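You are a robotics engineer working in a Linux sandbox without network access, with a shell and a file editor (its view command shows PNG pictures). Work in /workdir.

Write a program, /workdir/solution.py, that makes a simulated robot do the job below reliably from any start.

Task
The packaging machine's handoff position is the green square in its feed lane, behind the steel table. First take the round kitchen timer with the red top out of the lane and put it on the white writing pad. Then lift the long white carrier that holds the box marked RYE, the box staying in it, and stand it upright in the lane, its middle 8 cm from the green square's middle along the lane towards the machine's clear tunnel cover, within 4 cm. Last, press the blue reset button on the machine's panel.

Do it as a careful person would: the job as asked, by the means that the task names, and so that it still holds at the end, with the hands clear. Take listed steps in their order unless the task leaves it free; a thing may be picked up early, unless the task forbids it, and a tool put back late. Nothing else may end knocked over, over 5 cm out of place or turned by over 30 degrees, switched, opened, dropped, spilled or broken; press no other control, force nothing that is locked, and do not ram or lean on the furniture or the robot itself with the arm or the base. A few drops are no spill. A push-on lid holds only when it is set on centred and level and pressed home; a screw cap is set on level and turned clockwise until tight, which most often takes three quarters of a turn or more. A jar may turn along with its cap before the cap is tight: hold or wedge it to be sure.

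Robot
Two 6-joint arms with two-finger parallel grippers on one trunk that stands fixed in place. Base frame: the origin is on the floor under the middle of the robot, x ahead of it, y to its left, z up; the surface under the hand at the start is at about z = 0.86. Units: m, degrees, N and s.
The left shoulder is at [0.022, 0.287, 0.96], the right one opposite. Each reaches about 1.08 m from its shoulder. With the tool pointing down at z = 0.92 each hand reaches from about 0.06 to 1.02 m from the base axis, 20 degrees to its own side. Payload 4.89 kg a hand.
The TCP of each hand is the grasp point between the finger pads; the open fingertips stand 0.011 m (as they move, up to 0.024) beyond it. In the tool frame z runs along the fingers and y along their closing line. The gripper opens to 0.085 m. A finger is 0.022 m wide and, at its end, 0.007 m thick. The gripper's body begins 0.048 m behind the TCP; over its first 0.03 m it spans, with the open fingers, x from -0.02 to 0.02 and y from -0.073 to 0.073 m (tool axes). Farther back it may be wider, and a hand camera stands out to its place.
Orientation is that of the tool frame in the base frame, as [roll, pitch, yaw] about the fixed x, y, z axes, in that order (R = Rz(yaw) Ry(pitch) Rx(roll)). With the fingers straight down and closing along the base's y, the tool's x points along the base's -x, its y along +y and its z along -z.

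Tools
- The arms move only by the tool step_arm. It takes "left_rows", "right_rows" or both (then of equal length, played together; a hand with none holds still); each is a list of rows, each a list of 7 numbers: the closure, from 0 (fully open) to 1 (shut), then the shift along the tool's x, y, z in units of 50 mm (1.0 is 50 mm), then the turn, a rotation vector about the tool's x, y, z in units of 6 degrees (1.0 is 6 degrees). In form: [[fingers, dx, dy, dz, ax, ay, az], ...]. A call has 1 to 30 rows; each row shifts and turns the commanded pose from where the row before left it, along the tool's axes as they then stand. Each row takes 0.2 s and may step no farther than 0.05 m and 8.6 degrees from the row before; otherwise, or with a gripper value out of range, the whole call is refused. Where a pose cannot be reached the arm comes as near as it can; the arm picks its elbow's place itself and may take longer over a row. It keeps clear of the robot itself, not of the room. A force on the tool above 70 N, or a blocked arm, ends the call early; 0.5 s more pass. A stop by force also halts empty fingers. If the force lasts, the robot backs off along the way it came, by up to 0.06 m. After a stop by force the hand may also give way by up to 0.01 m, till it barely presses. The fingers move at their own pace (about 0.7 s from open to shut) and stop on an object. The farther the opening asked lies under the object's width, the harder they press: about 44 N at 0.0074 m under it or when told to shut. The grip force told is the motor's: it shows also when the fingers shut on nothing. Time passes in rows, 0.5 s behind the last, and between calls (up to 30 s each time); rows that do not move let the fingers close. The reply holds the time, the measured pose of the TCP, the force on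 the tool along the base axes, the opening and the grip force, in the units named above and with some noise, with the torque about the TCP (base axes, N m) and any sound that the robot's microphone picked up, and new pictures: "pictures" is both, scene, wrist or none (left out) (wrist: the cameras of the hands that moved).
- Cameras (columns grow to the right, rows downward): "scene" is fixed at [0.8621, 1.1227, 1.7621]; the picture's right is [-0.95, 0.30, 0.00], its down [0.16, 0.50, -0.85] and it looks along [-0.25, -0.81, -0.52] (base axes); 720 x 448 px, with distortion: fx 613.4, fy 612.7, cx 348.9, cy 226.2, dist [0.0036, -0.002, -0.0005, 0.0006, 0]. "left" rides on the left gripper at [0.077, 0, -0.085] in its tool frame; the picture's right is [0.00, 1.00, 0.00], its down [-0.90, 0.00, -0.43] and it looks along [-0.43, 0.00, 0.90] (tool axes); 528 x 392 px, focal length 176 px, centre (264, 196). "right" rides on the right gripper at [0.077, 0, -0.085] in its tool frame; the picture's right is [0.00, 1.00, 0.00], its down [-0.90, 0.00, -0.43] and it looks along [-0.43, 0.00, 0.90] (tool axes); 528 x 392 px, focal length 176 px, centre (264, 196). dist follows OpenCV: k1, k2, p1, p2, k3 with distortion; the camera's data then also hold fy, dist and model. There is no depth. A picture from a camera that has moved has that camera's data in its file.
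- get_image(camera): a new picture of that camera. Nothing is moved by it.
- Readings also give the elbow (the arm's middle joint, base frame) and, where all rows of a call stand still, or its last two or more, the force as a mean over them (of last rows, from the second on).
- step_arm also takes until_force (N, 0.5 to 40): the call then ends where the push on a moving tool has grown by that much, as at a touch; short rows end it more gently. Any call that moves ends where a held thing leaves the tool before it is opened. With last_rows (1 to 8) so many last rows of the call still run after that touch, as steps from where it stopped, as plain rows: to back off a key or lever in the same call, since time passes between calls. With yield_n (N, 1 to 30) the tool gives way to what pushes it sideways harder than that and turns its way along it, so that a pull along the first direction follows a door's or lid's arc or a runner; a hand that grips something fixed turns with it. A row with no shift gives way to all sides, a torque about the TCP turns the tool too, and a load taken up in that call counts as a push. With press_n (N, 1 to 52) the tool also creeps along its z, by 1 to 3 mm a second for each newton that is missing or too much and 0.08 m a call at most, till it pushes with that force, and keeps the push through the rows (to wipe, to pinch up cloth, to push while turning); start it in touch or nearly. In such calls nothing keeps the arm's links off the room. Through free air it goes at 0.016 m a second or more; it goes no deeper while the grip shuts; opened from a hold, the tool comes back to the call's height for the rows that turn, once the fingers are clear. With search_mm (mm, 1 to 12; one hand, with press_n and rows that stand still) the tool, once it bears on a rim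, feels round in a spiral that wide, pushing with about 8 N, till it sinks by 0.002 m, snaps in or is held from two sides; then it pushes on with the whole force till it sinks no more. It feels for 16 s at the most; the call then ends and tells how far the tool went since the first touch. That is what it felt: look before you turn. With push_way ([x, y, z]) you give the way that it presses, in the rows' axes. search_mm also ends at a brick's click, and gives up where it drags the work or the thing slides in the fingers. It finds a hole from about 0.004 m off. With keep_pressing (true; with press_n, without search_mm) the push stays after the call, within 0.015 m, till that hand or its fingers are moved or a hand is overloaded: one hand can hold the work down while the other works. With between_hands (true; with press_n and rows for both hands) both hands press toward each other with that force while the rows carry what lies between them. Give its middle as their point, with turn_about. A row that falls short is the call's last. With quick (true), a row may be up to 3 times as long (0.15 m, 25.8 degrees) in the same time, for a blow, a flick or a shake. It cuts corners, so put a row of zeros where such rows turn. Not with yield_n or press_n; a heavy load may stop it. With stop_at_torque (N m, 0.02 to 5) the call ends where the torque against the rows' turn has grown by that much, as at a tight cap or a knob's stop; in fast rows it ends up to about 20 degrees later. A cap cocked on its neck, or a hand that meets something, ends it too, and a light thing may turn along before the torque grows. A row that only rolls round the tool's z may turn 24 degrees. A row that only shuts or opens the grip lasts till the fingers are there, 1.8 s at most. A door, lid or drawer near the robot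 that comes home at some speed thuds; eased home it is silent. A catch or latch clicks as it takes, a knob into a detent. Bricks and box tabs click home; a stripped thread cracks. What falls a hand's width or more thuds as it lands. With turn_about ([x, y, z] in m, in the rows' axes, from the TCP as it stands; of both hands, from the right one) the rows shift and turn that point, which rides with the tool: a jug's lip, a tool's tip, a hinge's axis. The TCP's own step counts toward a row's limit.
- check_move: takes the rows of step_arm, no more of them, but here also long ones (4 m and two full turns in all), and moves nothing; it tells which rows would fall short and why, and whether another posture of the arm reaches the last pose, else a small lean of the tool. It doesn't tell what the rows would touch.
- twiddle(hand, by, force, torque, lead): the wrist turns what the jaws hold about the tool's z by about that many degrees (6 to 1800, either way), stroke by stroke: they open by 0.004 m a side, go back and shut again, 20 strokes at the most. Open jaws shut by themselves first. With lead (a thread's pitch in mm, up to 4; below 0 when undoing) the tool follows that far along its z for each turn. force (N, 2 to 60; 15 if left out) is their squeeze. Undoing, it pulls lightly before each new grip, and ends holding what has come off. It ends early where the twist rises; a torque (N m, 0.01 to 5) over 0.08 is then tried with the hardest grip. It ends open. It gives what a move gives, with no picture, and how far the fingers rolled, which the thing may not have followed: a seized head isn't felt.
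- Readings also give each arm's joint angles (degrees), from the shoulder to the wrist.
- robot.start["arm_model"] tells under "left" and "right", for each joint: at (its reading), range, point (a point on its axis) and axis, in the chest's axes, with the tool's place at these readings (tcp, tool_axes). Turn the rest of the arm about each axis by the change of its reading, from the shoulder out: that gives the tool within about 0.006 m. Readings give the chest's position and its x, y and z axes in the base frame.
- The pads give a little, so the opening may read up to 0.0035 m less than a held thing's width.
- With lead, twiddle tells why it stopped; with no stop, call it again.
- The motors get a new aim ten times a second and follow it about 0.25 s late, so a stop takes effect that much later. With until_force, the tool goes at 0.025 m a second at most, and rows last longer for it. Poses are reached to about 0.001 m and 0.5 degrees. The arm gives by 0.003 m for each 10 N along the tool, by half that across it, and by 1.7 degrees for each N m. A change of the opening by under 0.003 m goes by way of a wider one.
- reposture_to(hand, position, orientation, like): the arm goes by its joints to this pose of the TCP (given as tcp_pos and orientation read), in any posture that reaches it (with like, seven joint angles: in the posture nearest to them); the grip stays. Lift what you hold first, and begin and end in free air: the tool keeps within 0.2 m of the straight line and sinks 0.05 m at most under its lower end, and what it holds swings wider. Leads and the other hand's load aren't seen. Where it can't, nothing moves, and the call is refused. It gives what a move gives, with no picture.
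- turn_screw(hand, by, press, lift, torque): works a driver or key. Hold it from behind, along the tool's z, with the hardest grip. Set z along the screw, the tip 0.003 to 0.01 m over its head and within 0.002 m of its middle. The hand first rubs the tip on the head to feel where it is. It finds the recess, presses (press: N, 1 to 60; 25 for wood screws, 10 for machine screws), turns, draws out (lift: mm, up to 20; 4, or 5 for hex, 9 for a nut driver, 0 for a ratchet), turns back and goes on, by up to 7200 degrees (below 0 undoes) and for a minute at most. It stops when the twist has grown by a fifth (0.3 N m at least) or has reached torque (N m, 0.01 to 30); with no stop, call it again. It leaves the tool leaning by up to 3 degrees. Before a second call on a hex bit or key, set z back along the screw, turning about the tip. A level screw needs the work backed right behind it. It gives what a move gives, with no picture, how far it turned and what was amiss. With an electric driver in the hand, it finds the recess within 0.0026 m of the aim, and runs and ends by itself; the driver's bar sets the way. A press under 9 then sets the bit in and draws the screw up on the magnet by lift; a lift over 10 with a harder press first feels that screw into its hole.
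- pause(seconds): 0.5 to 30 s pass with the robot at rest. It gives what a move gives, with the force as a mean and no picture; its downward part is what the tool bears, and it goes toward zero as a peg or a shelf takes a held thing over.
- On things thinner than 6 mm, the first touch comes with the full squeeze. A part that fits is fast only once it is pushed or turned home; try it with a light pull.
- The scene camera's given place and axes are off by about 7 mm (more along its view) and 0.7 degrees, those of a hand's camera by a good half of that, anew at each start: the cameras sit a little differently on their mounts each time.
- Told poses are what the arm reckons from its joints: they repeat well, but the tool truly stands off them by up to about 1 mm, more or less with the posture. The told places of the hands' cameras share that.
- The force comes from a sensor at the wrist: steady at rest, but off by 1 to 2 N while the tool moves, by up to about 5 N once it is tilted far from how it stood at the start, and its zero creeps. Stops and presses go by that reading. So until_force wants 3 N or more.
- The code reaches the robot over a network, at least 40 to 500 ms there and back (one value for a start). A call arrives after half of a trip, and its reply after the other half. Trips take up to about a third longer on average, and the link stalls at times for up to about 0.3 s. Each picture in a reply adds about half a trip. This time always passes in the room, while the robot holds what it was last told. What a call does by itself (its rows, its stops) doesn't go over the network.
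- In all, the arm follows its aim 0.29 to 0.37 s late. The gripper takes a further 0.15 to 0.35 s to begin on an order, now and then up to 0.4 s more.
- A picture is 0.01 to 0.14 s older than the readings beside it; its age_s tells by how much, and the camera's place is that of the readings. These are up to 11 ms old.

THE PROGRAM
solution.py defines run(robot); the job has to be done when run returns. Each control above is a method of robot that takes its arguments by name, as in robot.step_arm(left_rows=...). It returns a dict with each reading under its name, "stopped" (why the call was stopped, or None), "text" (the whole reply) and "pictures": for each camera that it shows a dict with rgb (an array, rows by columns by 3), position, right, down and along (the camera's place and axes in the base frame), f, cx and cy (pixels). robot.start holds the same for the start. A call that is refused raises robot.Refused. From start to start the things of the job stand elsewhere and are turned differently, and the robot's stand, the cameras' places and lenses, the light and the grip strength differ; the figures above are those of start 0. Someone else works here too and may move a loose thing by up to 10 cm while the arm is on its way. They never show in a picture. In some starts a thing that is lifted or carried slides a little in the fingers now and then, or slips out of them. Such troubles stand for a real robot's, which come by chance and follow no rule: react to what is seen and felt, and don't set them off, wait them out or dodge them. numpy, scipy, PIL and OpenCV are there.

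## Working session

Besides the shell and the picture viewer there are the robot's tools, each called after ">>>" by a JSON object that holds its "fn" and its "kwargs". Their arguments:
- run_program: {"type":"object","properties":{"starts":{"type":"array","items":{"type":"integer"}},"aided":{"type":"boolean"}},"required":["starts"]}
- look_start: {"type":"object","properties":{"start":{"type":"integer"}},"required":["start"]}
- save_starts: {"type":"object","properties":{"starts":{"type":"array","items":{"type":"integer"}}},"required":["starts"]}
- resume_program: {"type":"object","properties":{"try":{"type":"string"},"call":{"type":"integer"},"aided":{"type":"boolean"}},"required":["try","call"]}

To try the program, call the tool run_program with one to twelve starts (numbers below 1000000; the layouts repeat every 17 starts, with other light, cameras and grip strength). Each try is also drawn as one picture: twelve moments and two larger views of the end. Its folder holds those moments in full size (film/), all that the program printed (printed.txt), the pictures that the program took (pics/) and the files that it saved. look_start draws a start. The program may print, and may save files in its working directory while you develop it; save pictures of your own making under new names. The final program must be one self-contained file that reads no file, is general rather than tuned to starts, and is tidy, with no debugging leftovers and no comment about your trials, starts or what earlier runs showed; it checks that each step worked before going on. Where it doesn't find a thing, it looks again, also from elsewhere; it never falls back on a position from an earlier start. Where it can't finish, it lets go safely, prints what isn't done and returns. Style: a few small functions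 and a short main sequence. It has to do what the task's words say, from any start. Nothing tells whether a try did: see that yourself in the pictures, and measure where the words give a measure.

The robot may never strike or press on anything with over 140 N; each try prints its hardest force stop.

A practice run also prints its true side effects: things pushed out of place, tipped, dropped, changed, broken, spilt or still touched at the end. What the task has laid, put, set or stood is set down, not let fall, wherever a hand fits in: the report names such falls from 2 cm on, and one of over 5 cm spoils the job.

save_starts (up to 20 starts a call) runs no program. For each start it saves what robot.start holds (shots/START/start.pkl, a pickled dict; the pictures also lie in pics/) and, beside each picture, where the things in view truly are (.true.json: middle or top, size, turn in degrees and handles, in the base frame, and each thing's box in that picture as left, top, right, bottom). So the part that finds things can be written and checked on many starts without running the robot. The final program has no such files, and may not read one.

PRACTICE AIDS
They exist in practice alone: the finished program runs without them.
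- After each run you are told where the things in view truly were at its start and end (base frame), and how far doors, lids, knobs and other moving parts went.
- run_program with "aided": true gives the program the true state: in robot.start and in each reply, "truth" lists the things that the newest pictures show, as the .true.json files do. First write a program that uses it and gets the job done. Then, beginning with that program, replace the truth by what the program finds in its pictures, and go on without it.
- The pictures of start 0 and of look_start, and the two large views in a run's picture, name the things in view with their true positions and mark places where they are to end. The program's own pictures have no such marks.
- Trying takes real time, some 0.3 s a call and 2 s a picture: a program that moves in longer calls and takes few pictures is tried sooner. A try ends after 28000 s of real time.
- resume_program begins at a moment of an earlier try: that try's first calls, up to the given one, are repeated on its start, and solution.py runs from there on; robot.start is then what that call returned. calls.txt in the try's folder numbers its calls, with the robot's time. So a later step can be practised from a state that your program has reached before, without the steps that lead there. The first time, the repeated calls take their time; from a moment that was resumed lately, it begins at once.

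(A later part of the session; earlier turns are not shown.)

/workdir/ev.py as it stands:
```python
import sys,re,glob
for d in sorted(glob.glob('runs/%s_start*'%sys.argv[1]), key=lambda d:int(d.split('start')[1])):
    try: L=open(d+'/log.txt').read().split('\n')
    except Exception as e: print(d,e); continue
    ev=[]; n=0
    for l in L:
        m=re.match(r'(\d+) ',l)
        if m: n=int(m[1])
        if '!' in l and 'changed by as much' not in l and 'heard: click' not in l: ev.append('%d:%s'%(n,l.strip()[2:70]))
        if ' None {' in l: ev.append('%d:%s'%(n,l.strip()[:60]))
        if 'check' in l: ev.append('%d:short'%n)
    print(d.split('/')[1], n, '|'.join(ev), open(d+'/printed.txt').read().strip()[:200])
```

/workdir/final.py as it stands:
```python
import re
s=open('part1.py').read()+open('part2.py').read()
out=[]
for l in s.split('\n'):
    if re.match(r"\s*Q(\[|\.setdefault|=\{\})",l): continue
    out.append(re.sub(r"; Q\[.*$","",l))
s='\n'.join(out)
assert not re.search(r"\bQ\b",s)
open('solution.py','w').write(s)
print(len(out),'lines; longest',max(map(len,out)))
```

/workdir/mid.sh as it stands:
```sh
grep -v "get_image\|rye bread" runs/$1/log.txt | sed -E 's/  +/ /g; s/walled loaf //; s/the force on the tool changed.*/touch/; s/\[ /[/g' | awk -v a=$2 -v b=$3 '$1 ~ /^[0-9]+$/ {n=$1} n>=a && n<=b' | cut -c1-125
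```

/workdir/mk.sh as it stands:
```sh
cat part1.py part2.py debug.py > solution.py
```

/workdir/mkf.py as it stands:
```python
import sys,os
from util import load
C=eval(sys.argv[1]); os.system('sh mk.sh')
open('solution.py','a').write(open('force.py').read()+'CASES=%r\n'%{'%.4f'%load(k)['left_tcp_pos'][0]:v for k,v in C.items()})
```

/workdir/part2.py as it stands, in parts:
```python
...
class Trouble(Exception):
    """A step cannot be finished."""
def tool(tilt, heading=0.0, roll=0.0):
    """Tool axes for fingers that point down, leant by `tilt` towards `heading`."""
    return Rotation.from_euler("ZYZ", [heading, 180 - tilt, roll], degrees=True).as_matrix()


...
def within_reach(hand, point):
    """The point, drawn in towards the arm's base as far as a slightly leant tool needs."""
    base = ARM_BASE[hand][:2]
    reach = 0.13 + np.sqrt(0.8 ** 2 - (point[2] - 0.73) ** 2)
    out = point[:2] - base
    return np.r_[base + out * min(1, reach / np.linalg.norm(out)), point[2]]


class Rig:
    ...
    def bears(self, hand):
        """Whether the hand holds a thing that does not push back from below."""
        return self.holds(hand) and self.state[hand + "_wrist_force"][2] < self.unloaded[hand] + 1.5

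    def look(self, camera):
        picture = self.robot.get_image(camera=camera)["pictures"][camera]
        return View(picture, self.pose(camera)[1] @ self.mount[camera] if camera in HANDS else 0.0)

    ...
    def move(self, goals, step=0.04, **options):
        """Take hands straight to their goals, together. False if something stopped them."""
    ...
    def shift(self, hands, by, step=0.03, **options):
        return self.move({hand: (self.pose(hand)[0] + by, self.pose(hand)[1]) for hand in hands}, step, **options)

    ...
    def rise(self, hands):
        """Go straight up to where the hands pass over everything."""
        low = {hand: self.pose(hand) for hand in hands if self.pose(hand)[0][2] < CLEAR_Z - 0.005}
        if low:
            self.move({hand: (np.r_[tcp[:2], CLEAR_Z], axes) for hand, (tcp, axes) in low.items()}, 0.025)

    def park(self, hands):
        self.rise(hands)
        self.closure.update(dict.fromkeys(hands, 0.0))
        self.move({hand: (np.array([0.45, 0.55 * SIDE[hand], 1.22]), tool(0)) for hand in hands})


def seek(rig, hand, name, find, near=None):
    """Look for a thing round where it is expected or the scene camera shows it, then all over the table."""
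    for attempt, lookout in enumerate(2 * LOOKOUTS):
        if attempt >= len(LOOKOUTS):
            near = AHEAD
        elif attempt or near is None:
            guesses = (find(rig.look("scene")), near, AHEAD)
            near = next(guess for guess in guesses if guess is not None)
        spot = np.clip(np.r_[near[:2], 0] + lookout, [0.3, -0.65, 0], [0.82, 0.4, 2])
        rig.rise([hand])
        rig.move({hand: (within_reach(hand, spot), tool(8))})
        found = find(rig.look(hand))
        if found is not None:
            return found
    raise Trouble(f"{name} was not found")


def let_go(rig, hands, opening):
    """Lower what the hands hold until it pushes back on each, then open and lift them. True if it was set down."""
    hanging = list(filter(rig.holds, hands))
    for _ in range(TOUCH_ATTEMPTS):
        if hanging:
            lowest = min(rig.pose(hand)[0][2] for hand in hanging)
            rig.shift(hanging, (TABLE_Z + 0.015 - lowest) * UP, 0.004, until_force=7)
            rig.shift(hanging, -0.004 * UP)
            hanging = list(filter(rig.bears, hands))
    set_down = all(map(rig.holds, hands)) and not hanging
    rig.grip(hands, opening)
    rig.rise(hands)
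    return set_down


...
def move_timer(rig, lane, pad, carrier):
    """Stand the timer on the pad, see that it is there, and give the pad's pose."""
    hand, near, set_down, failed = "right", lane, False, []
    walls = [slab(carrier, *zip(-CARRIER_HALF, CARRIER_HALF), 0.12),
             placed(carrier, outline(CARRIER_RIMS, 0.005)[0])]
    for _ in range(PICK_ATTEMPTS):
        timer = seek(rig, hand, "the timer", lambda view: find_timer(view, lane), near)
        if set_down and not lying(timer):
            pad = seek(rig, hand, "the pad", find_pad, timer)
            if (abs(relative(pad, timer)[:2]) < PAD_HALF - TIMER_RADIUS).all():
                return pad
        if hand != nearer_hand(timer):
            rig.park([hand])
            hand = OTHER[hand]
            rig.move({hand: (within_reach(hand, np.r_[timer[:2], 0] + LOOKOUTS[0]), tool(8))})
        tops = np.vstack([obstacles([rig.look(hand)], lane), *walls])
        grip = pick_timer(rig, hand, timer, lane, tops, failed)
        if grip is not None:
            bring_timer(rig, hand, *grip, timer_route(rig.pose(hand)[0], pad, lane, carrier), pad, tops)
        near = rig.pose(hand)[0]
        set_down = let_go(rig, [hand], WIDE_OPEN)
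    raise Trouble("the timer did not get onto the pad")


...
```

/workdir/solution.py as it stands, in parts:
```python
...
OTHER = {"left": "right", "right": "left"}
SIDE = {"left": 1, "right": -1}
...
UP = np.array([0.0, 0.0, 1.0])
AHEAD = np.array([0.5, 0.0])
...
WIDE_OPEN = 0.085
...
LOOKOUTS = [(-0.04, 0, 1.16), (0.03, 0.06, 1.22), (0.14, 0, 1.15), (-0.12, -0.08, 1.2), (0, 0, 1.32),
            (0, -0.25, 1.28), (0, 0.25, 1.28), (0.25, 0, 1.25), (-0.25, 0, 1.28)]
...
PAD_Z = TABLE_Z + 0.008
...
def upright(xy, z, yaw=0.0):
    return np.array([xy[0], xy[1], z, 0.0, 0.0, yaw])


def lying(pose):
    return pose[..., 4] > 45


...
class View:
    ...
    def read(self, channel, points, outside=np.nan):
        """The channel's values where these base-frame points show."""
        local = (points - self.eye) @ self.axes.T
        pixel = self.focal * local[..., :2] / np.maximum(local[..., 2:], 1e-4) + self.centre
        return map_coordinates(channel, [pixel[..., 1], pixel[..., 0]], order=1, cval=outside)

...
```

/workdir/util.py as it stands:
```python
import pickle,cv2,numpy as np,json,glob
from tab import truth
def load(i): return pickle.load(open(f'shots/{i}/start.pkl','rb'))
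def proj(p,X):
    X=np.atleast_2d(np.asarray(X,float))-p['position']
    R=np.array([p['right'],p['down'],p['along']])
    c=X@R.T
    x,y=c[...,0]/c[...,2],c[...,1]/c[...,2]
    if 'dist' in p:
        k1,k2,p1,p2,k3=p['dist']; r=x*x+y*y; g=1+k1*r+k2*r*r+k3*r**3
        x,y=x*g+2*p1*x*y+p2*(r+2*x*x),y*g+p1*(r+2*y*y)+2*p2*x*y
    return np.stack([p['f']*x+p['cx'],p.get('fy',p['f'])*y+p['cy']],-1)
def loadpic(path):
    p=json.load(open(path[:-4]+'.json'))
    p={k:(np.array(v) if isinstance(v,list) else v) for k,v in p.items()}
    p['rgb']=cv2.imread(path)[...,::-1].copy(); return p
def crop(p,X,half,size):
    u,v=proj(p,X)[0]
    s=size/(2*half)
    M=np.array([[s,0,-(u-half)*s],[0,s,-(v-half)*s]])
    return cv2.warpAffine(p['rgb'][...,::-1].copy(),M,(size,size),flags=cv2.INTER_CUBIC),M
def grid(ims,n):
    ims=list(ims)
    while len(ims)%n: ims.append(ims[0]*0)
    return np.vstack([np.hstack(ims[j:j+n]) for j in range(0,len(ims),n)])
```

View /workdir/v/a.png

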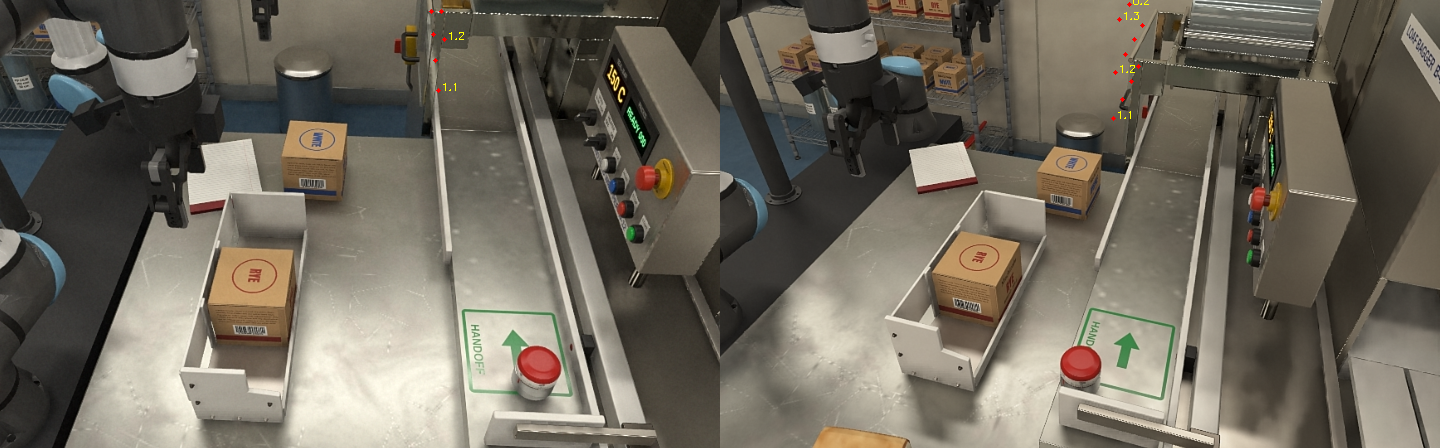

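```bash
cd /workdir && python3 - <<'E'
s=open('part2.py').read()
a=s.index('def seek('); b=s.index('def let_go(')
s=s[:a]+'''def look_round(rig, hand, find, near):
    """Look for a thing from above where it is expected, then from other places, helped by the scene camera."""
    for attempt, lookout in enumerate(LOOKOUTS):
        if attempt or near is None:
            guesses = (find(rig.look("scene")), near, AHEAD)
            near = next(guess for guess in guesses if guess is not None)
        spot = np.clip(np.r_[near[:2], 0] + lookout, [0.3, -0.65, 0], [0.82, 0.4, 2])
        rig.rise([hand])
        rig.move({hand: (within_reach(hand, spot), tool(8))})
        found = find(rig.look(hand))
        if found is not None:
            return found
    return None


def seek(rig, hand, name, find, near=None):
    """Find a thing with this hand's camera, else with the other hand's, over its side of the table."""
    found = look_round(rig, hand, find, near)
    if found is None:
        rig.park([hand])
        found = look_round(rig, OTHER[hand], find, AHEAD - [0.05, 0.22 * SIDE[hand]])
        rig.park([OTHER[hand]])
    if found is None:
        raise Trouble(f"{name} was not found")
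    return found


'''+s[b:]
x='''            rig.move({hand: (within_reach(hand, np.r_[timer[:2], 0] + LOOKOUTS[0]), tool(8))})
'''
assert s.count(x)==1; s=s.replace(x,x[4:])
open('part2.py','w').write(s)
E
sh mk.sh && cat >> solution.py <<'E'

_seek = seek; _first = [1]
def seek(rig, hand, name, find, near=None):
    if name == "the pad" and _first:
        _first.pop(); return upright((0.367, 0.227), PAD_Z, -53)
    return _seek(rig, hand, name, find, near)
E
```

```text
(no output)
```

>>> {"fn": "resume_program", "kwargs": {"try": "021_start212", "call": 78, "aided": true}}

```text
start 212: the program ran to its end; ended at 405 s after 141 calls; force stops 0; side effects: kitchen timer was dropped, not set down; picture: runs/029_start212/film.png
truly, at the start (base frame, m): kitchen timer middle [0.864, -0.125, 0.917], turned -47.0 degrees; writing pad middle [0.367, 0.227, 0.864], turned -53.0 degrees; walled loaf carrier middle [0.631, -0.001, 0.929], turned 0.0 degrees; packaging machine handoff position top [0.88, -0.07, 0.9], turned -90.0 degrees; packaging machine reset button middle [1.054, 0.17, 1.04], slid to -0.0 (shut 0.0, open 0.004); small rye bread box middle [0.636, 0.0, 0.92], turned -90.0 degrees; bread block middle [0.6, -0.4, 0.919]
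truly, at the end (base frame, m): kitchen timer middle [0.367, 0.217, 0.885], turned -65.0 degrees; writing pad middle [0.367, 0.227, 0.864], turned -53.0 degrees; walled loaf carrier middle [0.878, 0.011, 0.969], turned 1.0 degrees; packaging machine reset button middle [1.054, 0.17, 1.04], slid to -0.0 (shut 0.0, open 0.004); bread block middle [0.6, -0.4, 0.919]; pen middle [0.63, -0.71, 0.865], turned -6.0 degrees; small white bread box middle [0.706, 0.362, 0.915], turned -93.0 degrees
truly, parts that move: packaging machine reset button slides from 0 (shut) to 4 (open) mm: -0 at the start, -0 to 3.4 on the way, -0 at the end; dial turns from 0 (shut) to 355 (open) degrees: 0.2 at the start, 0 to 0.2 on the way, 0 at the end; tool drawer slides from 0 (shut) to 360 (open) mm: 0 at the start, 0 to 0 on the way, 0 at the end; tunnel guard lid turns from 0 (shut) to 195 (open) degrees: -0 at the start, -0 to -0 on the way, -0 at the end; feed pusher slides from 0 (shut) to 1280 (open) mm: 0 at the start, 0 to 0 on the way, 0 at the end; packaging machine emergency stop slides from 0 (shut) to 8 (open) mm: 0 at the start, 0 to 0 on the way, 0 at the end; packaging machine start button slides from 0 (shut) to 4 (open) mm: -0 at the start, -0 to -0 on the way, -0 at the end; packaging machine stop button slides from 0 (shut) to 4 (open) mm: -0 at the start, -0 to -0 on the way, -0 at the end
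```

```bash
cd /workdir && sh mid.sh 029_start212 34 110 | sed -E 's/ M \[[^]]*\]//' | cut -c1-95
```

```text
34 204.4 r [0.4501, -0.5502, 1.2186] [180 0 180] F [0.6, 0.0, -0.4] w 0.0852 0.1
35 207.2 l [0.4112, 0.2194, 1.159] [180 8 -180] F [-0.5, 0.4, 0.0] w 0.0848 0.1
 find_timer [0.4593 0.2406 0.895 0. 90. 146.4232] {'timer': [[0.305, 0.188, 0.295, 0.0], [0.225
37 211.3 l [0.4514, 0.5508, 1.2189] [-180 0 180] F [-0.1, -0.5, -0.6] w 0.0848 0.1
38 212.5 r [0.4497, -0.5499, 1.22] [-180 0 -180] F [0.5, -0.3, 0.1] w 0.0852 0.0
39 215.2 l [0.4186, 0.2403, 1.1602] [180 8 180] F [0.1, -0.2, -0.3] w 0.0848 0.1
41 217.6 l [0.4263, 0.296, 1.0495] [-180 15 -180] F [-0.4, -0.3, 0.0] w 0.0848 0.0
 find_timer [0.461 0.2396 0.895 0. 90. 148.9206] {'timer': [[0.423, 0.026, 0.396, 0.0], [0.309,
 roomy_grip {'room': [-0.001, 0.03, -70.0]} 
44 221.2 l [0.4351, 0.2551, 1.0498] [180 20 149] F [-0.9, 0.4, -0.8] w 0.0848 0.1
45 228.2 l [0.4356, 0.2549, 0.8998] [-180 20 149] F [-0.1, -0.4, -0.4] w 0.0848 0.0
46 229.4 l [0.4354, 0.2552, 0.8948] [-180 20 149] F [-1.1, -0.1, -0.4] w 0.0848 0.0
47 231.4 l [0.4354, 0.2552, 0.8949] [-180 20 149] F [-0.6, -0.1, -0.1] w 0.0608 28.6
 TRUE kitchen timer [0.443, 0.25, 0.899] -121.0 90
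48 233.9 l [0.4363, 0.2558, 1.05] [-180 20 149] F [-0.1, -0.6, -2.1] w 0.0608 28.0
 TRUE kitchen timer [0.443, 0.251, 1.054] -121.0 90
49 235.4 l [0.4348, 0.2553, 1.044] [-180 8 160] F [-0.7, -0.4, -2.3] w 0.0608 28.4
 TRUE kitchen timer [0.443, 0.251, 1.046] -108.0 78
50 236.6 l [0.436, 0.2549, 1.0432] [-180 8 160] F [-0.3, -0.4, -2.6] w 0.0608 28.2
51 238.3 l [0.366, 0.2266, 1.0805] [-180 8 160] F [-0.6, -0.7, -1.8] w 0.0608 28.6
 TRUE kitchen timer [0.374, 0.223, 1.082] -108.0 78
 find_pad None {'pad': []} 
 find_pad [0.3583 0.2145 0.868 0. 0. 307.2862] {'pad': [1.99, 1.37]} ERR [-8.7 -12.5]
 roomy_grip {'room': [-0.002, 0.03, -50.0]} 
55 242.9 l [0.3588, 0.2148, 1.0496] [180 -50 -162] F [0.1, -0.6, -2.5] w 0.0608 29.0
 TRUE kitchen timer [0.364, 0.216, 1.043] -64.0 20
56 244.8 l [0.3586, 0.2148, 0.9678] [-180 -50 -163] F [0.0, -0.5, -2.8] w 0.0608 28.9
 TRUE kitchen timer [0.364, 0.216, 0.961] -65.0 20
57 249.6 l [0.3597, 0.2145, 0.9003] [-180 -50 -163] F [-0.2, -0.4, -0.8] w 0.0608 28.9
 ! stopped in row 19 (left hand): touch
 TRUE kitchen timer [0.365, 0.216, 0.894] -65.0 20
58 250.8 l [0.3603, 0.2146, 0.8997] [180 -50 -163] F [0.3, 0.6, 11.9] w 0.0608 28.6
59 254.2 l [0.3604, 0.2146, 0.8998] [180 -50 -163] F [-0.7, -0.2, -0.4] w 0.0852 0.1
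 TRUE kitchen timer [0.367, 0.217, 0.885] -65.0 0
60 256.8 l [0.3579, 0.2146, 1.0765] [-180 -50 -163] F [-0.6, 0.0, -1.0] w 0.0852 0.1
61 259.6 l [0.3184, 0.2149, 1.1605] [180 8 -180] F [-0.7, 0.2, -0.8] w 0.0852 0.0
 find_timer [0.3721 0.2175 0.864 0. 0. 0. ] {'timer': [[0.872, 0.0, 0.0, 0.0]]} ERR [5.1 0.5]
63 261.4 l [0.3321, 0.2169, 1.1594] [-180 8 -180] F [-0.7, -0.5, 0.5] w 0.0852 0.2
 find_pad [0.3702 0.2283 0.868 0. 0. 307.6486] {'pad': [2.11, 1.35]} ERR [3.2 1.3]
65 266.2 l [0.6282, 0.1901, 1.1263] [180 30 180] F [-0.3, -0.2, -0.2] w 0.0852 0.0
65 266.2 r [0.6269, -0.1838, 1.1389] [-180 15 180] F [0.8, -0.8, 0.1] w 0.0852 0.1
66 269.1 l [0.6284, 0.1915, 1.0502] [180 30 180] F [0.3, -0.3, -0.3] w 0.0288 0.1
66 269.1 r [0.627, -0.1823, 1.0624] [180 15 180] F [0.4, -0.6, 0.1] w 0.0276 0.0
 find_carrier [0.6314 -0.002 0.86 0. 0. -0.1627] {'rye': [0.187, 0.204], 'carrier': [0.42, 0.42
69 273.7 l [0.6284, 0.1872, 1.0245] [180 30 -180] F [0.4, 0.7, 0.8] w 0.0288 0.0
69 273.7 r [0.6266, -0.1869, 1.0381] [180 15 180] F [0.6, -0.3, 0.4] w 0.0276 0.1
70 277.6 l [0.6285, 0.1873, 0.9559] [180 30 180] F [-0.4, 0.1, 0.3] w 0.0288 0.0
70 277.6 r [0.6273, -0.187, 0.968] [180 15 180] F [0.2, -0.9, 0.1] w 0.0276 0.1
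71 279.9 l [0.6285, 0.1876, 0.9558] [180 30 180] F [0.1, 1.6, 0.8] w 0.008 29.0
71 279.9 r [0.6273, -0.1872, 0.968] [180 15 180] F [-0.7, -2.5, 2.5] w 0.008 28.9
72 281.5 l [0.6275, 0.1871, 0.9887] [180 30 180] F [0.4, 2.9, -5.3] w 0.008 29.1
72 281.5 r [0.6264, -0.1874, 1.0019] [-180 15 180] F [-0.2, -3.4, -5.8] w 0.008 28.6
 TRUE carrier [0.63, -0.003, 0.962] 0.0 0
73 282.6 l [0.6275, 0.2015, 0.9906] [180 30 180] F [0.3, 3.8, -5.1] w 0.008 29.0
73 282.6 r [0.6273, -0.1729, 1.0037] [-180 15 -180] F [-0.1, -4.9, -5.3] w 0.008 28.7
 TRUE carrier [0.631, 0.012, 0.964] 0.0 0
74 284.4 l [0.6869, 0.2023, 0.99] [-180 30 -180] F [0.6, 3.6, -5.6] w 0.008 28.8
74 284.4 r [0.6873, -0.1725, 1.0023] [180 15 -180] F [-0.7, -5.0, -4.7] w 0.008 28.6
 TRUE carrier [0.69, 0.012, 0.963] 0.0 0
75 286.4 l [0.6866, 0.202, 1.0701] [-180 30 -180] F [0.6, 4.4, -5.1] w 0.008 28.6
75 286.4 r [0.6868, -0.1727, 1.0835] [-180 15 -180] F [-0.3, -4.9, -5.1] w 0.008 28.5
 TRUE carrier [0.69, 0.012, 1.044] 0.0 0
76 289.4 l [0.8732, 0.2013, 1.0699] [180 30 180] F [-0.1, 3.9, -6.2] w 0.008 28.8
76 289.4 r [0.8736, -0.1738, 1.0835] [180 15 180] F [-0.4, -5.4, -4.3] w 0.008 28.7
 TRUE carrier [0.877, 0.011, 1.04] 0.0 1
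77 294.3 l [0.8732, 0.2016, 0.9977] [-180 30 180] F [0.5, 2.4, -5.5] w 0.008 28.8
77 294.3 r [0.8743, -0.1736, 1.0148] [180 15 180] F [-0.2, -3.4, -4.2] w 0.008 29.0
 ! stopped in row 21 (right hand): touch
 TRUE carrier [0.877, 0.011, 0.97] 0.0 0
78 295.5 l [0.8733, 0.2016, 0.9962] [-180 30 180] F [0.1, 6.3, -2.1] w 0.008 28.6
78 295.5 r [0.8742, -0.1732, 1.0148] [-180 15 -180] F [0.3, -5.8, 2.6] w 0.008 28.8
79 297.0 l [0.8735, 0.2011, 0.9961] [180 30 180] F [-0.4, 2.6, -3.9] w 0.008 28.4
 ! stopped in row 3 (left hand): touch
80 298.2 l [0.8733, 0.2005, 0.996] [180 30 -180] F [-0.3, 5.2, 2.3] w 0.008 29.0
81 299.7 r [0.874, -0.1744, 1.0147] [-180 15 -180] F [-0.5, -1.3, -1.3] w 0.008 28.9
 ! stopped in row 3 (right hand): touch
82 301.0 r [0.874, -0.1741, 1.0147] [-180 15 -180] F [-1.4, -3.8, 3.3] w 0.008 28.0
83 302.4 l [0.8736, 0.2007, 0.996] [180 31 -180] F [-2.2, 0.9, -0.1] w 0.008 28.7
 ! stopped in row 3 (left hand): touch
84 303.7 l [0.8737, 0.2007, 0.996] [180 31 -180] F [-1.4, 0.1, 4.7] w 0.008 28.6
85 305.1 r [0.8742, -0.1741, 1.0147] [-180 15 -180] F [0.0, -0.8, -2.0] w 0.008 28.9
 ! stopped in row 3 (right hand): touch
86 306.3 r [0.8742, -0.1741, 1.0147] [-180 15 -180] F [-1.7, -1.1, 4.4] w 0.008 29.0
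87 307.7 l [0.8738, 0.2007, 0.996] [180 31 -180] F [-0.7, 0.0, -2.5] w 0.008 28.2
 ! stopped in row 3 (left hand): touch
88 308.9 l [0.8738, 0.2007, 0.996] [180 31 -180] F [2.6, -1.1, 4.1] w 0.008 28.4
89 310.3 r [0.8742, -0.1741, 1.0147] [-180 15 -180] F [-0.9, -0.4, -1.6] w 0.008 28.5
 ! stopped in row 3 (right hand): touch
90 311.5 r [0.8743, -0.1741, 1.0147] [-180 15 -180] F [1.2, -0.5, 2.2] w 0.008 28.5
91 313.1 l [0.8738, 0.2007, 0.9959] [180 31 -180] F [0.0, -0.6, -2.2] w 0.008 29.2
 ! stopped in row 3 (left hand): touch
92 314.2 l [0.8738, 0.2007, 0.9959] [180 31 -180] F [0.1, -0.6, 5.9] w 0.008 28.4
93 315.7 r [0.8744, -0.1741, 1.0147] [-180 15 -180] F [0.2, -0.9, -2.6] w 0.008 28.6
 ! stopped in row 3 (right hand): touch
94 316.9 r [0.8747, -0.1742, 1.0145] [-180 15 -180] F [-0.1, -1.0, 3.7] w 0.008 29.5
95 318.4 l [0.8741, 0.2007, 0.9959] [180 31 -180] F [0.1, -0.6, -1.5] w 0.008 28.9
 ! stopped in row 3 (left hand): touch
96 319.5 l [0.8741, 0.2007, 0.9959] [180 32 -180] F [2.2, -1.0, 4.3] w 0.008 28.6
97 322.5 l [0.8742, 0.2007, 0.9959] [180 32 -180] F [-0.2, 0.3, 0.5] w 0.0276 0.1
97 322.5 r [0.8749, -0.1742, 1.0145] [-180 15 -180] F [0.4, -0.9, 0.2] w 0.0276 0.1
98 324.3 l [0.8741, 0.2007, 1.0757] [180 32 -180] F [0.2, -0.7, 0.1] w 0.0276 0.0
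98 324.3 r [0.8746, -0.1741, 1.0793] [-180 15 -180] F [0.6, -0.9, -0.2] w 0.0276 0.1
99 325.6 l [0.873, 0.2, 1.0899] [-180 30 -180] F [0.2, 0.2, 0.4] w 0.0276 0.1
99 325.6 r [0.8731, -0.174, 1.1035] [-180 15 -180] F [0.3, -0.4, 0.0] w 0.0276 0.1
 find_carrier [0.8783 0.0105 0.9 0. 0. 0.0059] {'rye': [0.233, 0.203], 'carrier': [0.428, 0.428
102 330.0 l [0.874, 0.1995, 1.0653] [-180 30 -180] F [0.0, 0.1, 0.6] w 0.0276 0.0
102 330.0 r [0.8744, -0.1743, 1.0781] [-180 15 -180] F [0.3, -0.9, 0.3] w 0.0276 0.2
103 334.0 l [0.8755, 0.1996, 0.9943] [180 30 180] F [-0.7, -0.8, 0.6] w 0.0276 0.0
103 334.0 r [0.8748, -0.1742, 1.0083] [180 15 180] F [0.5, -0.7, 0.3] w 0.0276 0.1
104 336.4 l [0.8756, 0.2001, 0.9943] [180 30 180] F [-0.5, 0.2, 0.7] w 0.008 28.5
104 336.4 r [0.875, -0.1748, 1.0078] [180 15 -180] F [-0.4, -3.0, 1.5] w 0.008 29.0
105 338.3 l [0.8748, 0.2003, 1.0697] [180 30 180] F [0.8, 2.6, -5.5] w 0.008 29.3
105 338.3 r [0.8746, -0.1744, 1.0827] [180 15 -180] F [-0.2, -4.1, -5.6] w 0.008 29.3
 TRUE carrier [0.877, 0.01, 1.044] 0.0 0
106 339.5 l [0.8747, 0.2023, 1.0704] [180 30 180] F [0.7, 3.7, -6.0] w 0.008 28.8
106 339.5 r [0.874, -0.1727, 1.0832] [-180 15 180] F [-0.5, -4.9, -5.5] w 0.008 29.2
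 TRUE carrier [0.877, 0.012, 1.045] 0.0 0
107 344.8 l [0.8731, 0.202, 0.9945] [-180 30 -180] F [-0.2, 2.6, -3.4] w 0.008 28.9
107 344.8 r [0.875, -0.1727, 1.008] [-180 15 -180] F [-0.4, -2.8, -4.2] w 0.008 29.1
 ! stopped in row 22 (right hand): touch
 TRUE carrier [0.877, 0.012, 0.969] 1.0 0
108 345.9 l [0.8733, 0.2018, 0.9944] [-180 30 -180] F [-0.2, 3.5, 1.3] w 0.008 28.3
108 345.9 r [0.8747, -0.1729, 1.008] [-180 15 -180] F [-3.2, -4.7, 1.8] w 0.008 29.1
109 347.3 l [0.8735, 0.2019, 0.9944] [-180 30 -180] F [-0.8, 0.5, -2.1] w 0.008 29.0
 ! stopped in row 3 (left hand): touch
110 348.5 l [0.8729, 0.2016, 0.9944] [-180 30 -180] F [-0.7, 2.9, 5.2] w 0.008 28.8
```

```bash
cd /workdir && python3 - <<'E'
s=open('part2.py').read()
def rep(x,y):
    global s
    assert s.count(x)==1,(x,s.count(x)); s=s.replace(x,y)
rep('''            rig.shift(hanging, -0.004 * UP)
''','''            rig.shift(hands, -0.005 * UP)
''')
rep('self.unloaded[hand] + 1.5','self.unloaded[hand] + 0.5')
rep('        set_down = let_go(rig, [hand], WIDE_OPEN)\n','        set_down = let_go(rig, [hand], WIDE_OPEN) and not lying(timer)  # once righted, it is set down anew\n')
open('part2.py','w').write(s)
E
grep -n "def move_timer" -A26 part2.py; sh mk.sh && cat >> solution.py <<'E'

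_seek = seek; _first = [1]
def seek(rig, hand, name, find, near=None):
    if name == "the pad" and _first:
        _first.pop(); return upright((0.367, 0.227), PAD_Z, -53)
    return _seek(rig, hand, name, find, near)
E
```

```text
243:def move_timer(rig, lane, pad, carrier):
244-    """Stand the timer on the pad, see that it is there, and give the pad's pose."""
245-    hand, near, set_down, failed = "right", lane, False, []
246-    walls = [slab(carrier, *zip(-CARRIER_HALF, CARRIER_HALF), 0.12),
247-             placed(carrier, outline(CARRIER_RIMS, 0.005)[0])]
248-    for _ in range(PICK_ATTEMPTS):
249-        timer = seek(rig, hand, "the timer", lambda view: find_timer(view, lane), near)
250-        if set_down and not lying(timer):
251-            pad = seek(rig, hand, "the pad", find_pad, timer)
252-            if (abs(relative(pad, timer)[:2]) < PAD_HALF - TIMER_RADIUS).all():
253-                return pad
254-        if hand != nearer_hand(timer):
255-            rig.park([hand])
256-            hand = OTHER[hand]
257-        rig.move({hand: (within_reach(hand, np.r_[timer[:2], 0] + LOOKOUTS[0]), tool(8))})
258-        tops = np.vstack([obstacles([rig.look(hand)], lane), *walls])
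259-        grip = pick_timer(rig, hand, timer, lane, tops, failed)
260-        if grip is not None:
261-            bring_timer(rig, hand, *grip, timer_route(rig.pose(hand)[0], pad, lane, carrier), pad, tops)
262-        near = rig.pose(hand)[0]
263-        set_down = let_go(rig, [hand], WIDE_OPEN) and not lying(timer)  # once righted, it is set down anew
264-    raise Trouble("the timer did not get onto the pad")
265-
266-
267-# ---------------------------------------------------------------- the carrier
268-
269-def wall_grips(carrier, above=0.0):
```

>>> {"fn": "resume_program", "kwargs": {"try": "021_start212", "call": 78, "aided": true}}

```text
start 212: the program ran to its end; ended at 406 s after 134 calls; force stops 0; side effects: kitchen timer was dropped, not set down; picture: runs/030_start212/film.png
truly, at the start (base frame, m): kitchen timer middle [0.864, -0.125, 0.917], turned -47.0 degrees; writing pad middle [0.367, 0.227, 0.864], turned -53.0 degrees; walled loaf carrier middle [0.631, -0.001, 0.929], turned 0.0 degrees; packaging machine handoff position top [0.88, -0.07, 0.9], turned -90.0 degrees; packaging machine reset button middle [1.054, 0.17, 1.04], slid to -0.0 (shut 0.0, open 0.004); small rye bread box middle [0.636, 0.0, 0.92], turned -90.0 degrees; bread block middle [0.6, -0.4, 0.919]
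truly, at the end (base frame, m): kitchen timer middle [0.37, 0.227, 0.885], turned -61.0 degrees; writing pad middle [0.367, 0.227, 0.864], turned -53.0 degrees; walled loaf carrier middle [0.877, 0.012, 0.969], turned 0.0 degrees; packaging machine reset button middle [1.054, 0.17, 1.04], slid to -0.0 (shut 0.0, open 0.004); bread block middle [0.6, -0.4, 0.919]; pen middle [0.63, -0.71, 0.865], turned -6.0 degrees; small white bread box middle [0.706, 0.362, 0.915], turned -93.0 degrees
truly, parts that move: packaging machine reset button slides from 0 (shut) to 4 (open) mm: -0 at the start, -0 to 3.4 on the way, -0 at the end; dial turns from 0 (shut) to 355 (open) degrees: 0.2 at the start, 0.1 to 0.4 on the way, 0.1 at the end; tool drawer slides from 0 (shut) to 360 (open) mm: 0 at the start, 0 to 0 on the way, 0 at the end; tunnel guard lid turns from 0 (shut) to 195 (open) degrees: -0 at the start, -0 to -0 on the way, -0 at the end; feed pusher slides from 0 (shut) to 1280 (open) mm: 0 at the start, 0 to 0 on the way, 0 at the end; packaging machine emergency stop slides from 0 (shut) to 8 (open) mm: 0 at the start, 0 to 0 on the way, 0 at the end; packaging machine start button slides from 0 (shut) to 4 (open) mm: -0 at the start, -0 to -0 on the way, -0 at the end; packaging machine stop button slides from 0 (shut) to 4 (open) mm: -0 at the start, -0 to -0 on the way, -0 at the end
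```

```bash
cd /workdir && d=$(ls runs | tail -1); echo $d; sh mid.sh $d 56 102 | sed -E 's/ M \[[^]]*\]//' | cut -c1-95 | grep -A3 -B2 touch
```

```text
030_start212
 TRUE kitchen timer [0.364, 0.216, 0.96] -64.0 19
57 252.1 l [0.358, 0.2147, 0.9014] [-180 -50 -162] F [-0.4, 0.0, -0.6] w 0.0608 28.1
 ! stopped in row 19 (left hand): touch
 TRUE kitchen timer [0.364, 0.217, 0.893] -64.0 19
58 253.3 l [0.359, 0.2152, 0.9002] [180 -50 -162] F [-0.2, 1.0, 11.7] w 0.0608 28.3
59 256.1 l [0.3592, 0.2152, 0.9002] [-180 -50 -162] F [-0.7, -0.6, -0.5] w 0.0852 0.1
--
 TRUE kitchen timer [0.369, 0.227, 0.96] -61.0 1
81 296.4 l [0.3701, 0.2278, 0.8894] [-180 15 178] F [1.0, 0.0, -1.7] w 0.0632 26.7
 ! stopped in row 22 (left hand): touch
 TRUE kitchen timer [0.37, 0.228, 0.885] -61.0 0
82 297.6 l [0.3703, 0.2273, 0.8892] [180 15 178] F [-1.6, 2.5, 10.1] w 0.0632 26.9
83 300.7 l [0.3706, 0.2273, 0.8891] [180 15 178] F [-0.1, 0.0, 0.3] w 0.0848 0.0
--
99 331.3 l [0.6876, 0.2012, 0.9875] [-179 31 -179] F [-0.5, 3.1, 0.1] w 0.0084 28.8
99 331.3 r [0.6869, -0.1733, 0.9889] [-178 15 -180] F [-0.1, -2.9, -7.7] w 0.008 28.6
 ! stopped in row 5 (left hand): touch
 TRUE carrier [0.692, 0.009, 0.939] 0.0 3
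100 332.5 l [0.6876, 0.2006, 0.9872] [-179 31 -179] F [1.2, 2.7, 9.0] w 0.0084 28.8
100 332.5 r [0.6877, -0.1742, 0.9861] [-178 15 -180] F [0.2, -5.1, -5.3] w 0.008 28.7
101 334.8 r [0.688, -0.1739, 0.9687] [-179 15 -180] F [-0.5, -5.4, -3.4] w 0.008 28.7
 ! stopped in row 7 (right hand): touch
 TRUE carrier [0.692, 0.011, 0.929] 0.0 0
102 336.1 l [0.6871, 0.2006, 0.9871] [-180 32 -180] F [-0.1, 1.5, 9.8] w 0.008 28.6
102 336.1 r [0.6877, -0.1738, 0.9687] [-179 15 -180] F [0.1, -5.2, 6.4] w 0.008 28.9
```

```bash
cd /workdir && sed -i 's/ and not lying(timer)  # once righted, it is set down anew//' part2.py && grep -n "set_down = let_go" part2.py && python3 mkf.py "{5:('touch',3),8:('touch',1),22:('lower',['left']),23:('lower',['right']),39:('carrier',['left'],0.6),6:('carrier',['right'],0.6)}" && tail -1 solution.py | cut -c1-200
```

```text
263:        set_down = let_go(rig, [hand], WIDE_OPEN)
387:        set_down = let_go(rig, HANDS, WALL_OPENING)
CASES={'0.4533': ('touch', 3), '0.4099': ('touch', 1), '0.4394': ('lower', ['left']), '0.4545': ('lower', ['right']), '0.3752': ('carrier', ['left'], 0.6), '0.3816': ('carrier', ['right'], 0.6)}
```

>>> {"fn": "run_program", "kwargs": {"starts": [5,8,22,23,39,6], "aided": true}}

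```text
start 5: the program ran to its end; ended at 136 s after 86 calls; force stops 0; side effects: none; picture: runs/031_start5/film.png
truly, at the start (base frame, m): kitchen timer middle [0.917, -0.248, 0.917], turned -19.0 degrees; writing pad middle [0.445, 0.08, 0.864], turned 8.0 degrees; walled loaf carrier middle [0.545, -0.243, 0.929], turned 0.0 degrees; packaging machine handoff position top [0.88, -0.22, 0.9], turned -90.0 degrees; packaging machine reset button middle [1.054, 0.02, 1.04], slid to -0.0 (shut 0.0, open 0.004); small white bread box middle [0.62, 0.119, 0.915], turned -92.0 degrees; small rye bread box middle [0.55, -0.241, 0.92], turned -90.0 degrees
truly, at the end (base frame, m): kitchen timer middle [0.444, 0.079, 0.885], turned -1.0 degrees; writing pad middle [0.445, 0.08, 0.864], turned 8.0 degrees; walled loaf carrier middle [0.878, -0.142, 0.969], turned 0.0 degrees; packaging machine handoff position top [0.88, -0.22, 0.9], turned -90.0 degrees; packaging machine reset button middle [1.054, 0.02, 1.04], slid to -0.0 (shut 0.0, open 0.004); bread block middle [0.6, -0.55, 0.919]; tunnel guard lid middle [0.753, 0.6, 1.039], turned to -0.0 degrees (shut 0.0, open 195.0)
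truly, parts that move: packaging machine reset button slides from 0 (shut) to 4 (open) mm: -0 at the start, -0 to 3.5 on the way, -0 at the end; tunnel guard lid turns from 0 (shut) to 195 (open) degrees: -0 at the start, -0 to -0 on the way, -0 at the end; dial turns from 0 (shut) to 355 (open) degrees: 0 at the start, 0 to 0.2 on the way, 0.2 at the end; packaging machine emergency stop slides from 0 (shut) to 8 (open) mm: 0 at the start, 0 to 0 on the way, 0 at the end; feed pusher slides from 0 (shut) to 1280 (open) mm: 0 at the start, 0 to 0 on the way, 0 at the end; packaging machine start button slides from 0 (shut) to 4 (open) mm: -0 at the start, -0 to -0 on the way, -0 at the end; packaging machine stop button slides from 0 (shut) to 4 (open) mm: -0 at the start, -0 to -0 on the way, -0 at the end; counter clear button slides from 0 (shut) to 4 (open) mm: -0 at the start, -0 to -0 on the way, -0 at the end

start 8: the program ran to its end; ended at 116 s after 75 calls; force stops 0; side effects: none; picture: runs/031_start8/film.png
truly, at the start (base frame, m): kitchen timer middle [0.864, -0.125, 0.917], turned -47.0 degrees; writing pad middle [0.367, 0.227, 0.864], turned -53.0 degrees; walled loaf carrier middle [0.631, -0.001, 0.929], turned 0.0 degrees; packaging machine handoff position top [0.88, -0.07, 0.9], turned -90.0 degrees; packaging machine reset button middle [1.054, 0.17, 1.04], slid to -0.0 (shut 0.0, open 0.004); small rye bread box middle [0.636, 0.0, 0.92], turned -90.0 degrees; bread block middle [0.6, -0.4, 0.919]
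truly, at the end (base frame, m): kitchen timer middle [0.367, 0.228, 0.885], turned -19.0 degrees; writing pad middle [0.367, 0.227, 0.864], turned -53.0 degrees; walled loaf carrier middle [0.878, 0.01, 0.969], turned 0.0 degrees; packaging machine reset button middle [1.054, 0.17, 1.04], slid to -0.0 (shut 0.0, open 0.004); bread block middle [0.6, -0.4, 0.919]; pen middle [0.63, -0.71, 0.865], turned -6.0 degrees; small white bread box middle [0.706, 0.36, 0.915], turned -92.0 degrees
truly, parts that move: packaging machine reset button slides from 0 (shut) to 4 (open) mm: -0 at the start, -0 to 3.3 on the way, -0 at the end; tunnel guard lid turns from 0 (shut) to 195 (open) degrees: -0 at the start, -0 to -0 on the way, -0 at the end; tool drawer slides from 0 (shut) to 360 (open) mm: 0 at the start, 0 to 0 on the way, 0 at the end; dial turns from 0 (shut) to 355 (open) degrees: 0 at the start, 0 to 0.1 on the way, 0.1 at the end; feed pusher slides from 0 (shut) to 1280 (open) mm: 0 at the start, 0 to 0 on the way, 0 at the end; packaging machine emergency stop slides from 0 (shut) to 8 (open) mm: 0 at the start, 0 to 0 on the way, 0 at the end; packaging machine start button slides from 0 (shut) to 4 (open) mm: -0 at the start, -0 to -0 on the way, -0 at the end; packaging machine stop button slides from 0 (shut) to 4 (open) mm: -0 at the start, -0 to -0 on the way, -0 at the end

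start 22: the program ran to its end; ended at 179 s after 100 calls; force stops 0; side effects: none; picture: runs/031_start22/film.png
truly, at the start (base frame, m): kitchen timer middle [0.917, -0.248, 0.917], turned -19.0 degrees; writing pad middle [0.445, 0.08, 0.864], turned 8.0 degrees; walled loaf carrier middle [0.545, -0.243, 0.929], turned 0.0 degrees; packaging machine handoff position top [0.88, -0.22, 0.9], turned -90.0 degrees; packaging machine reset button middle [1.054, 0.02, 1.04], slid to -0.0 (shut 0.0, open 0.004); small rye bread box middle [0.55, -0.241, 0.92], turned -90.0 degrees; small white bread box middle [0.62, 0.119, 0.915], turned -92.0 degrees; bread block middle [0.6, -0.55, 0.919]
truly, at the end (base frame, m): kitchen timer middle [0.446, 0.081, 0.885], turned 51.0 degrees; writing pad middle [0.445, 0.08, 0.864], turned 8.0 degrees; walled loaf carrier middle [0.877, -0.14, 0.969], turned 0.0 degrees; packaging machine reset button middle [1.054, 0.02, 1.04], slid to -0.0 (shut 0.0, open 0.004); bread block middle [0.6, -0.55, 0.919]; tunnel guard lid middle [0.753, 0.6, 1.039], turned to -0.0 degrees (shut 0.0, open 195.0)
truly, parts that move: packaging machine reset button slides from 0 (shut) to 4 (open) mm: -0 at the start, -0 to 3.6 on the way, -0 at the end; tunnel guard lid turns from 0 (shut) to 195 (open) degrees: -0 at the start, -0 to -0 on the way, -0 at the end; dial turns from 0 (shut) to 355 (open) degrees: 0 at the start, 0 to 1.3 on the way, 0.8 at the end; packaging machine emergency stop slides from 0 (shut) to 8 (open) mm: 0 at the start, 0 to 0 on the way, 0 at the end; feed pusher slides from 0 (shut) to 1280 (open) mm: 0 at the start, 0 to 0 on the way, 0 at the end; packaging machine start button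 slides from 0 (shut) to 4 (open) mm: -0 at the start, -0 to -0 on the way, -0 at the end; packaging machine stop button slides from 0 (shut) to 4 (open) mm: -0 at the start, -0 to -0 on the way, -0 at the end; counter clear button slides from 0 (shut) to 4 (open) mm: -0 at the start, -0 to -0 on the way, -0 at the end

start 23: the program ran to its end; ended at 126 s after 77 calls; force stops 0; side effects: none; picture: runs/031_start23/film.png
truly, at the start (base frame, m): kitchen timer middle [0.873, -0.218, 0.917], turned 16.0 degrees; writing pad middle [0.454, 0.077, 0.864], turned 8.0 degrees; walled loaf carrier middle [0.545, -0.256, 0.929], turned 0.0 degrees; packaging machine handoff position top [0.88, -0.27, 0.9], turned -90.0 degrees; packaging machine reset button middle [1.054, -0.03, 1.04], slid to -0.0 (shut 0.0, open 0.004); small rye bread box middle [0.55, -0.254, 0.92], turned -90.0 degrees; small white bread box middle [0.62, 0.106, 0.915], turned -92.0 degrees
truly, at the end (base frame, m): kitchen timer middle [0.453, 0.076, 0.885], turned 35.0 degrees; writing pad middle [0.454, 0.077, 0.864], turned 8.0 degrees; walled loaf carrier middle [0.872, -0.191, 0.969], turned 0.0 degrees; packaging machine reset button middle [1.054, -0.03, 1.04], slid to -0.0 (shut 0.0, open 0.004); bread block middle [0.6, -0.6, 0.919]
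truly, parts that move: packaging machine reset button slides from 0 (shut) to 4 (open) mm: -0 at the start, -0 to 3.5 on the way, -0 at the end; tunnel guard lid turns from 0 (shut) to 195 (open) degrees: -0 at the start, -0 to -0 on the way, -0 at the end; dial turns from 0 (shut) to 355 (open) degrees: 0 at the start, 0 to 0 on the way, -0 at the end; packaging machine emergency stop slides from 0 (shut) to 8 (open) mm: 0 at the start, 0 to 0 on the way, 0 at the end; feed pusher slides from 0 (shut) to 1280 (open) mm: 0 at the start, 0 to 0 on the way, 0 at the end; packaging machine start button slides from 0 (shut) to 4 (open) mm: -0 at the start, -0 to -0 on the way, -0 at the end; packaging machine stop button slides from 0 (shut) to 4 (open) mm: -0 at the start, -0 to -0 on the way, -0 at the end; counter clear button slides from 0 (shut) to 4 (open) mm: -0 at the start, -0 to -0 on the way, -0 at the end

start 39: the program ran to its end; ended at 168 s after 90 calls; force stops 0; side effects: none; picture: runs/031_start39/film.png
truly, at the start (base frame, m): kitchen timer middle [0.917, -0.248, 0.917], turned -19.0 degrees; writing pad middle [0.445, 0.08, 0.864], turned 8.0 degrees; walled loaf carrier middle [0.545, -0.243, 0.929], turned 0.0 degrees; packaging machine handoff position top [0.88, -0.22, 0.9], turned -90.0 degrees; packaging machine reset button middle [1.054, 0.02, 1.04], slid to -0.0 (shut 0.0, open 0.004); small rye bread box middle [0.55, -0.241, 0.92], turned -90.0 degrees; small white bread box middle [0.62, 0.119, 0.915], turned -92.0 degrees
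truly, at the end (base frame, m): kitchen timer middle [0.443, 0.078, 0.885], turned 0.0 degrees; writing pad middle [0.445, 0.08, 0.864], turned 8.0 degrees; walled loaf carrier middle [0.877, -0.139, 0.969], turned 1.0 degrees; packaging machine reset button middle [1.054, 0.02, 1.04], slid to -0.0 (shut 0.0, open 0.004); bread block middle [0.6, -0.55, 0.919]; tunnel guard lid middle [0.753, 0.6, 1.039], turned to -0.0 degrees (shut 0.0, open 195.0)
truly, parts that move: packaging machine reset button slides from 0 (shut) to 4 (open) mm: -0 at the start, -0 to 3.4 on the way, -0 at the end; tunnel guard lid turns from 0 (shut) to 195 (open) degrees: -0 at the start, -0 to -0 on the way, -0 at the end; tool drawer slides from 0 (shut) to 360 (open) mm: 0 at the start, 0 to 0 on the way, 0 at the end; dial turns from 0 (shut) to 355 (open) degrees: 0 at the start, 0 to 0 on the way, 0 at the end; packaging machine emergency stop slides from 0 (shut) to 8 (open) mm: 0 at the start, 0 to 0 on the way, 0 at the end; packaging machine start button slides from 0 (shut) to 4 (open) mm: -0 at the start, -0 to -0 on the way, -0 at the end; feed pusher slides from 0 (shut) to 1280 (open) mm: 0 at the start, 0 to 0 on the way, 0 at the end; packaging machine stop button slides from 0 (shut) to 4 (open) mm: -0 at the start, -0 to -0 on the way, -0 at the end

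start 6: the program ran to its end; ended at 201 s after 120 calls; force stops 0; side effects: none; picture: runs/031_start6/film.png
truly, at the start (base frame, m): kitchen timer middle [0.873, -0.218, 0.917], turned 16.0 degrees; writing pad middle [0.454, 0.077, 0.864], turned 8.0 degrees; walled loaf carrier middle [0.545, -0.256, 0.929], turned 0.0 degrees; packaging machine handoff position top [0.88, -0.27, 0.9], turned -90.0 degrees; packaging machine reset button middle [1.054, -0.03, 1.04], slid to -0.0 (shut 0.0, open 0.004); small rye bread box middle [0.55, -0.254, 0.92], turned -90.0 degrees; small white bread box middle [0.62, 0.106, 0.915], turned -92.0 degrees
truly, at the end (base frame, m): kitchen timer middle [0.456, 0.077, 0.885], turned 134.0 degrees; writing pad middle [0.454, 0.077, 0.864], turned 8.0 degrees; walled loaf carrier middle [0.879, -0.191, 0.969], turned 0.0 degrees; packaging machine reset button middle [1.054, -0.03, 1.04], slid to -0.0 (shut 0.0, open 0.004); bread block middle [0.6, -0.6, 0.919]; tunnel guard lid middle [0.753, 0.55, 1.039], turned to -0.0 degrees (shut 0.0, open 195.0)
truly, parts that move: packaging machine reset button slides from 0 (shut) to 4 (open) mm: -0 at the start, -0 to 3.4 on the way, -0 at the end; tunnel guard lid turns from 0 (shut) to 195 (open) degrees: -0 at the start, -0 to -0 on the way, -0 at the end; tool drawer slides from 0 (shut) to 360 (open) mm: 0 at the start, 0 to 0 on the way, 0 at the end; dial turns from 0 (shut) to 355 (open) degrees: 0 at the start, 0 to 0.5 on the way, 0.3 at the end; packaging machine emergency stop slides from 0 (shut) to 8 (open) mm: 0 at the start, 0 to 0 on the way, 0 at the end; packaging machine start button slides from 0 (shut) to 4 (open) mm: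 -0 at the start, -0 to -0 on the way, -0 at the end; feed pusher slides from 0 (shut) to 1280 (open) mm: 0 at the start, 0 to 0 on the way, 0 at the end; packaging machine stop button slides from 0 (shut) to 4 (open) mm: -0 at the start, -0 to -0 on the way, -0 at the end
```

```bash
cd /workdir; python3 ev.py 031 | cut -c1-260; for d in runs/031_*; do echo $d touches at calls: $(awk '$1 ~ /^[0-9]+$/ {n=$1} /changed by as much/ {print n}' $d/log.txt | tr '\n' ' '); done; python3 final.py; python3 -m pyflakes solution.py 2>&1 | head -3; python3 -c "import solution"; grep -nE "open\(|truth|CASES|\bQ\b|print\(" solution.py; cp solution.py sol_032.py; diff sol_020.py solution.py | grep '^>' | cut -c3- | wc -l
```

```text
031_start5 86  
031_start6 120 37:heard: thud|37:stopped in row 6 (right hand): the held thing left the tool; the com 
031_start8 75  
031_start22 100  
031_start23 77  
031_start39 90 5:find_carrier None {'rye': [0.274], 'carrier': [0.113]} 
runs/031_start22 touches at calls: 19 43 70 82 97
runs/031_start23 touches at calls: 32 57 59 74
runs/031_start39 touches at calls: 32 50 52 72 87
runs/031_start5 touches at calls: 38 68 83
runs/031_start6 touches at calls: 63 81 83 102 117
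runs/031_start8 touches at calls: 34 57 72
789 lines; longest 116
python3.13: No module named pyflakes
786:        print(f"Stopped: {trouble}. Not done: {', '.join(to_do)}.")
90
```

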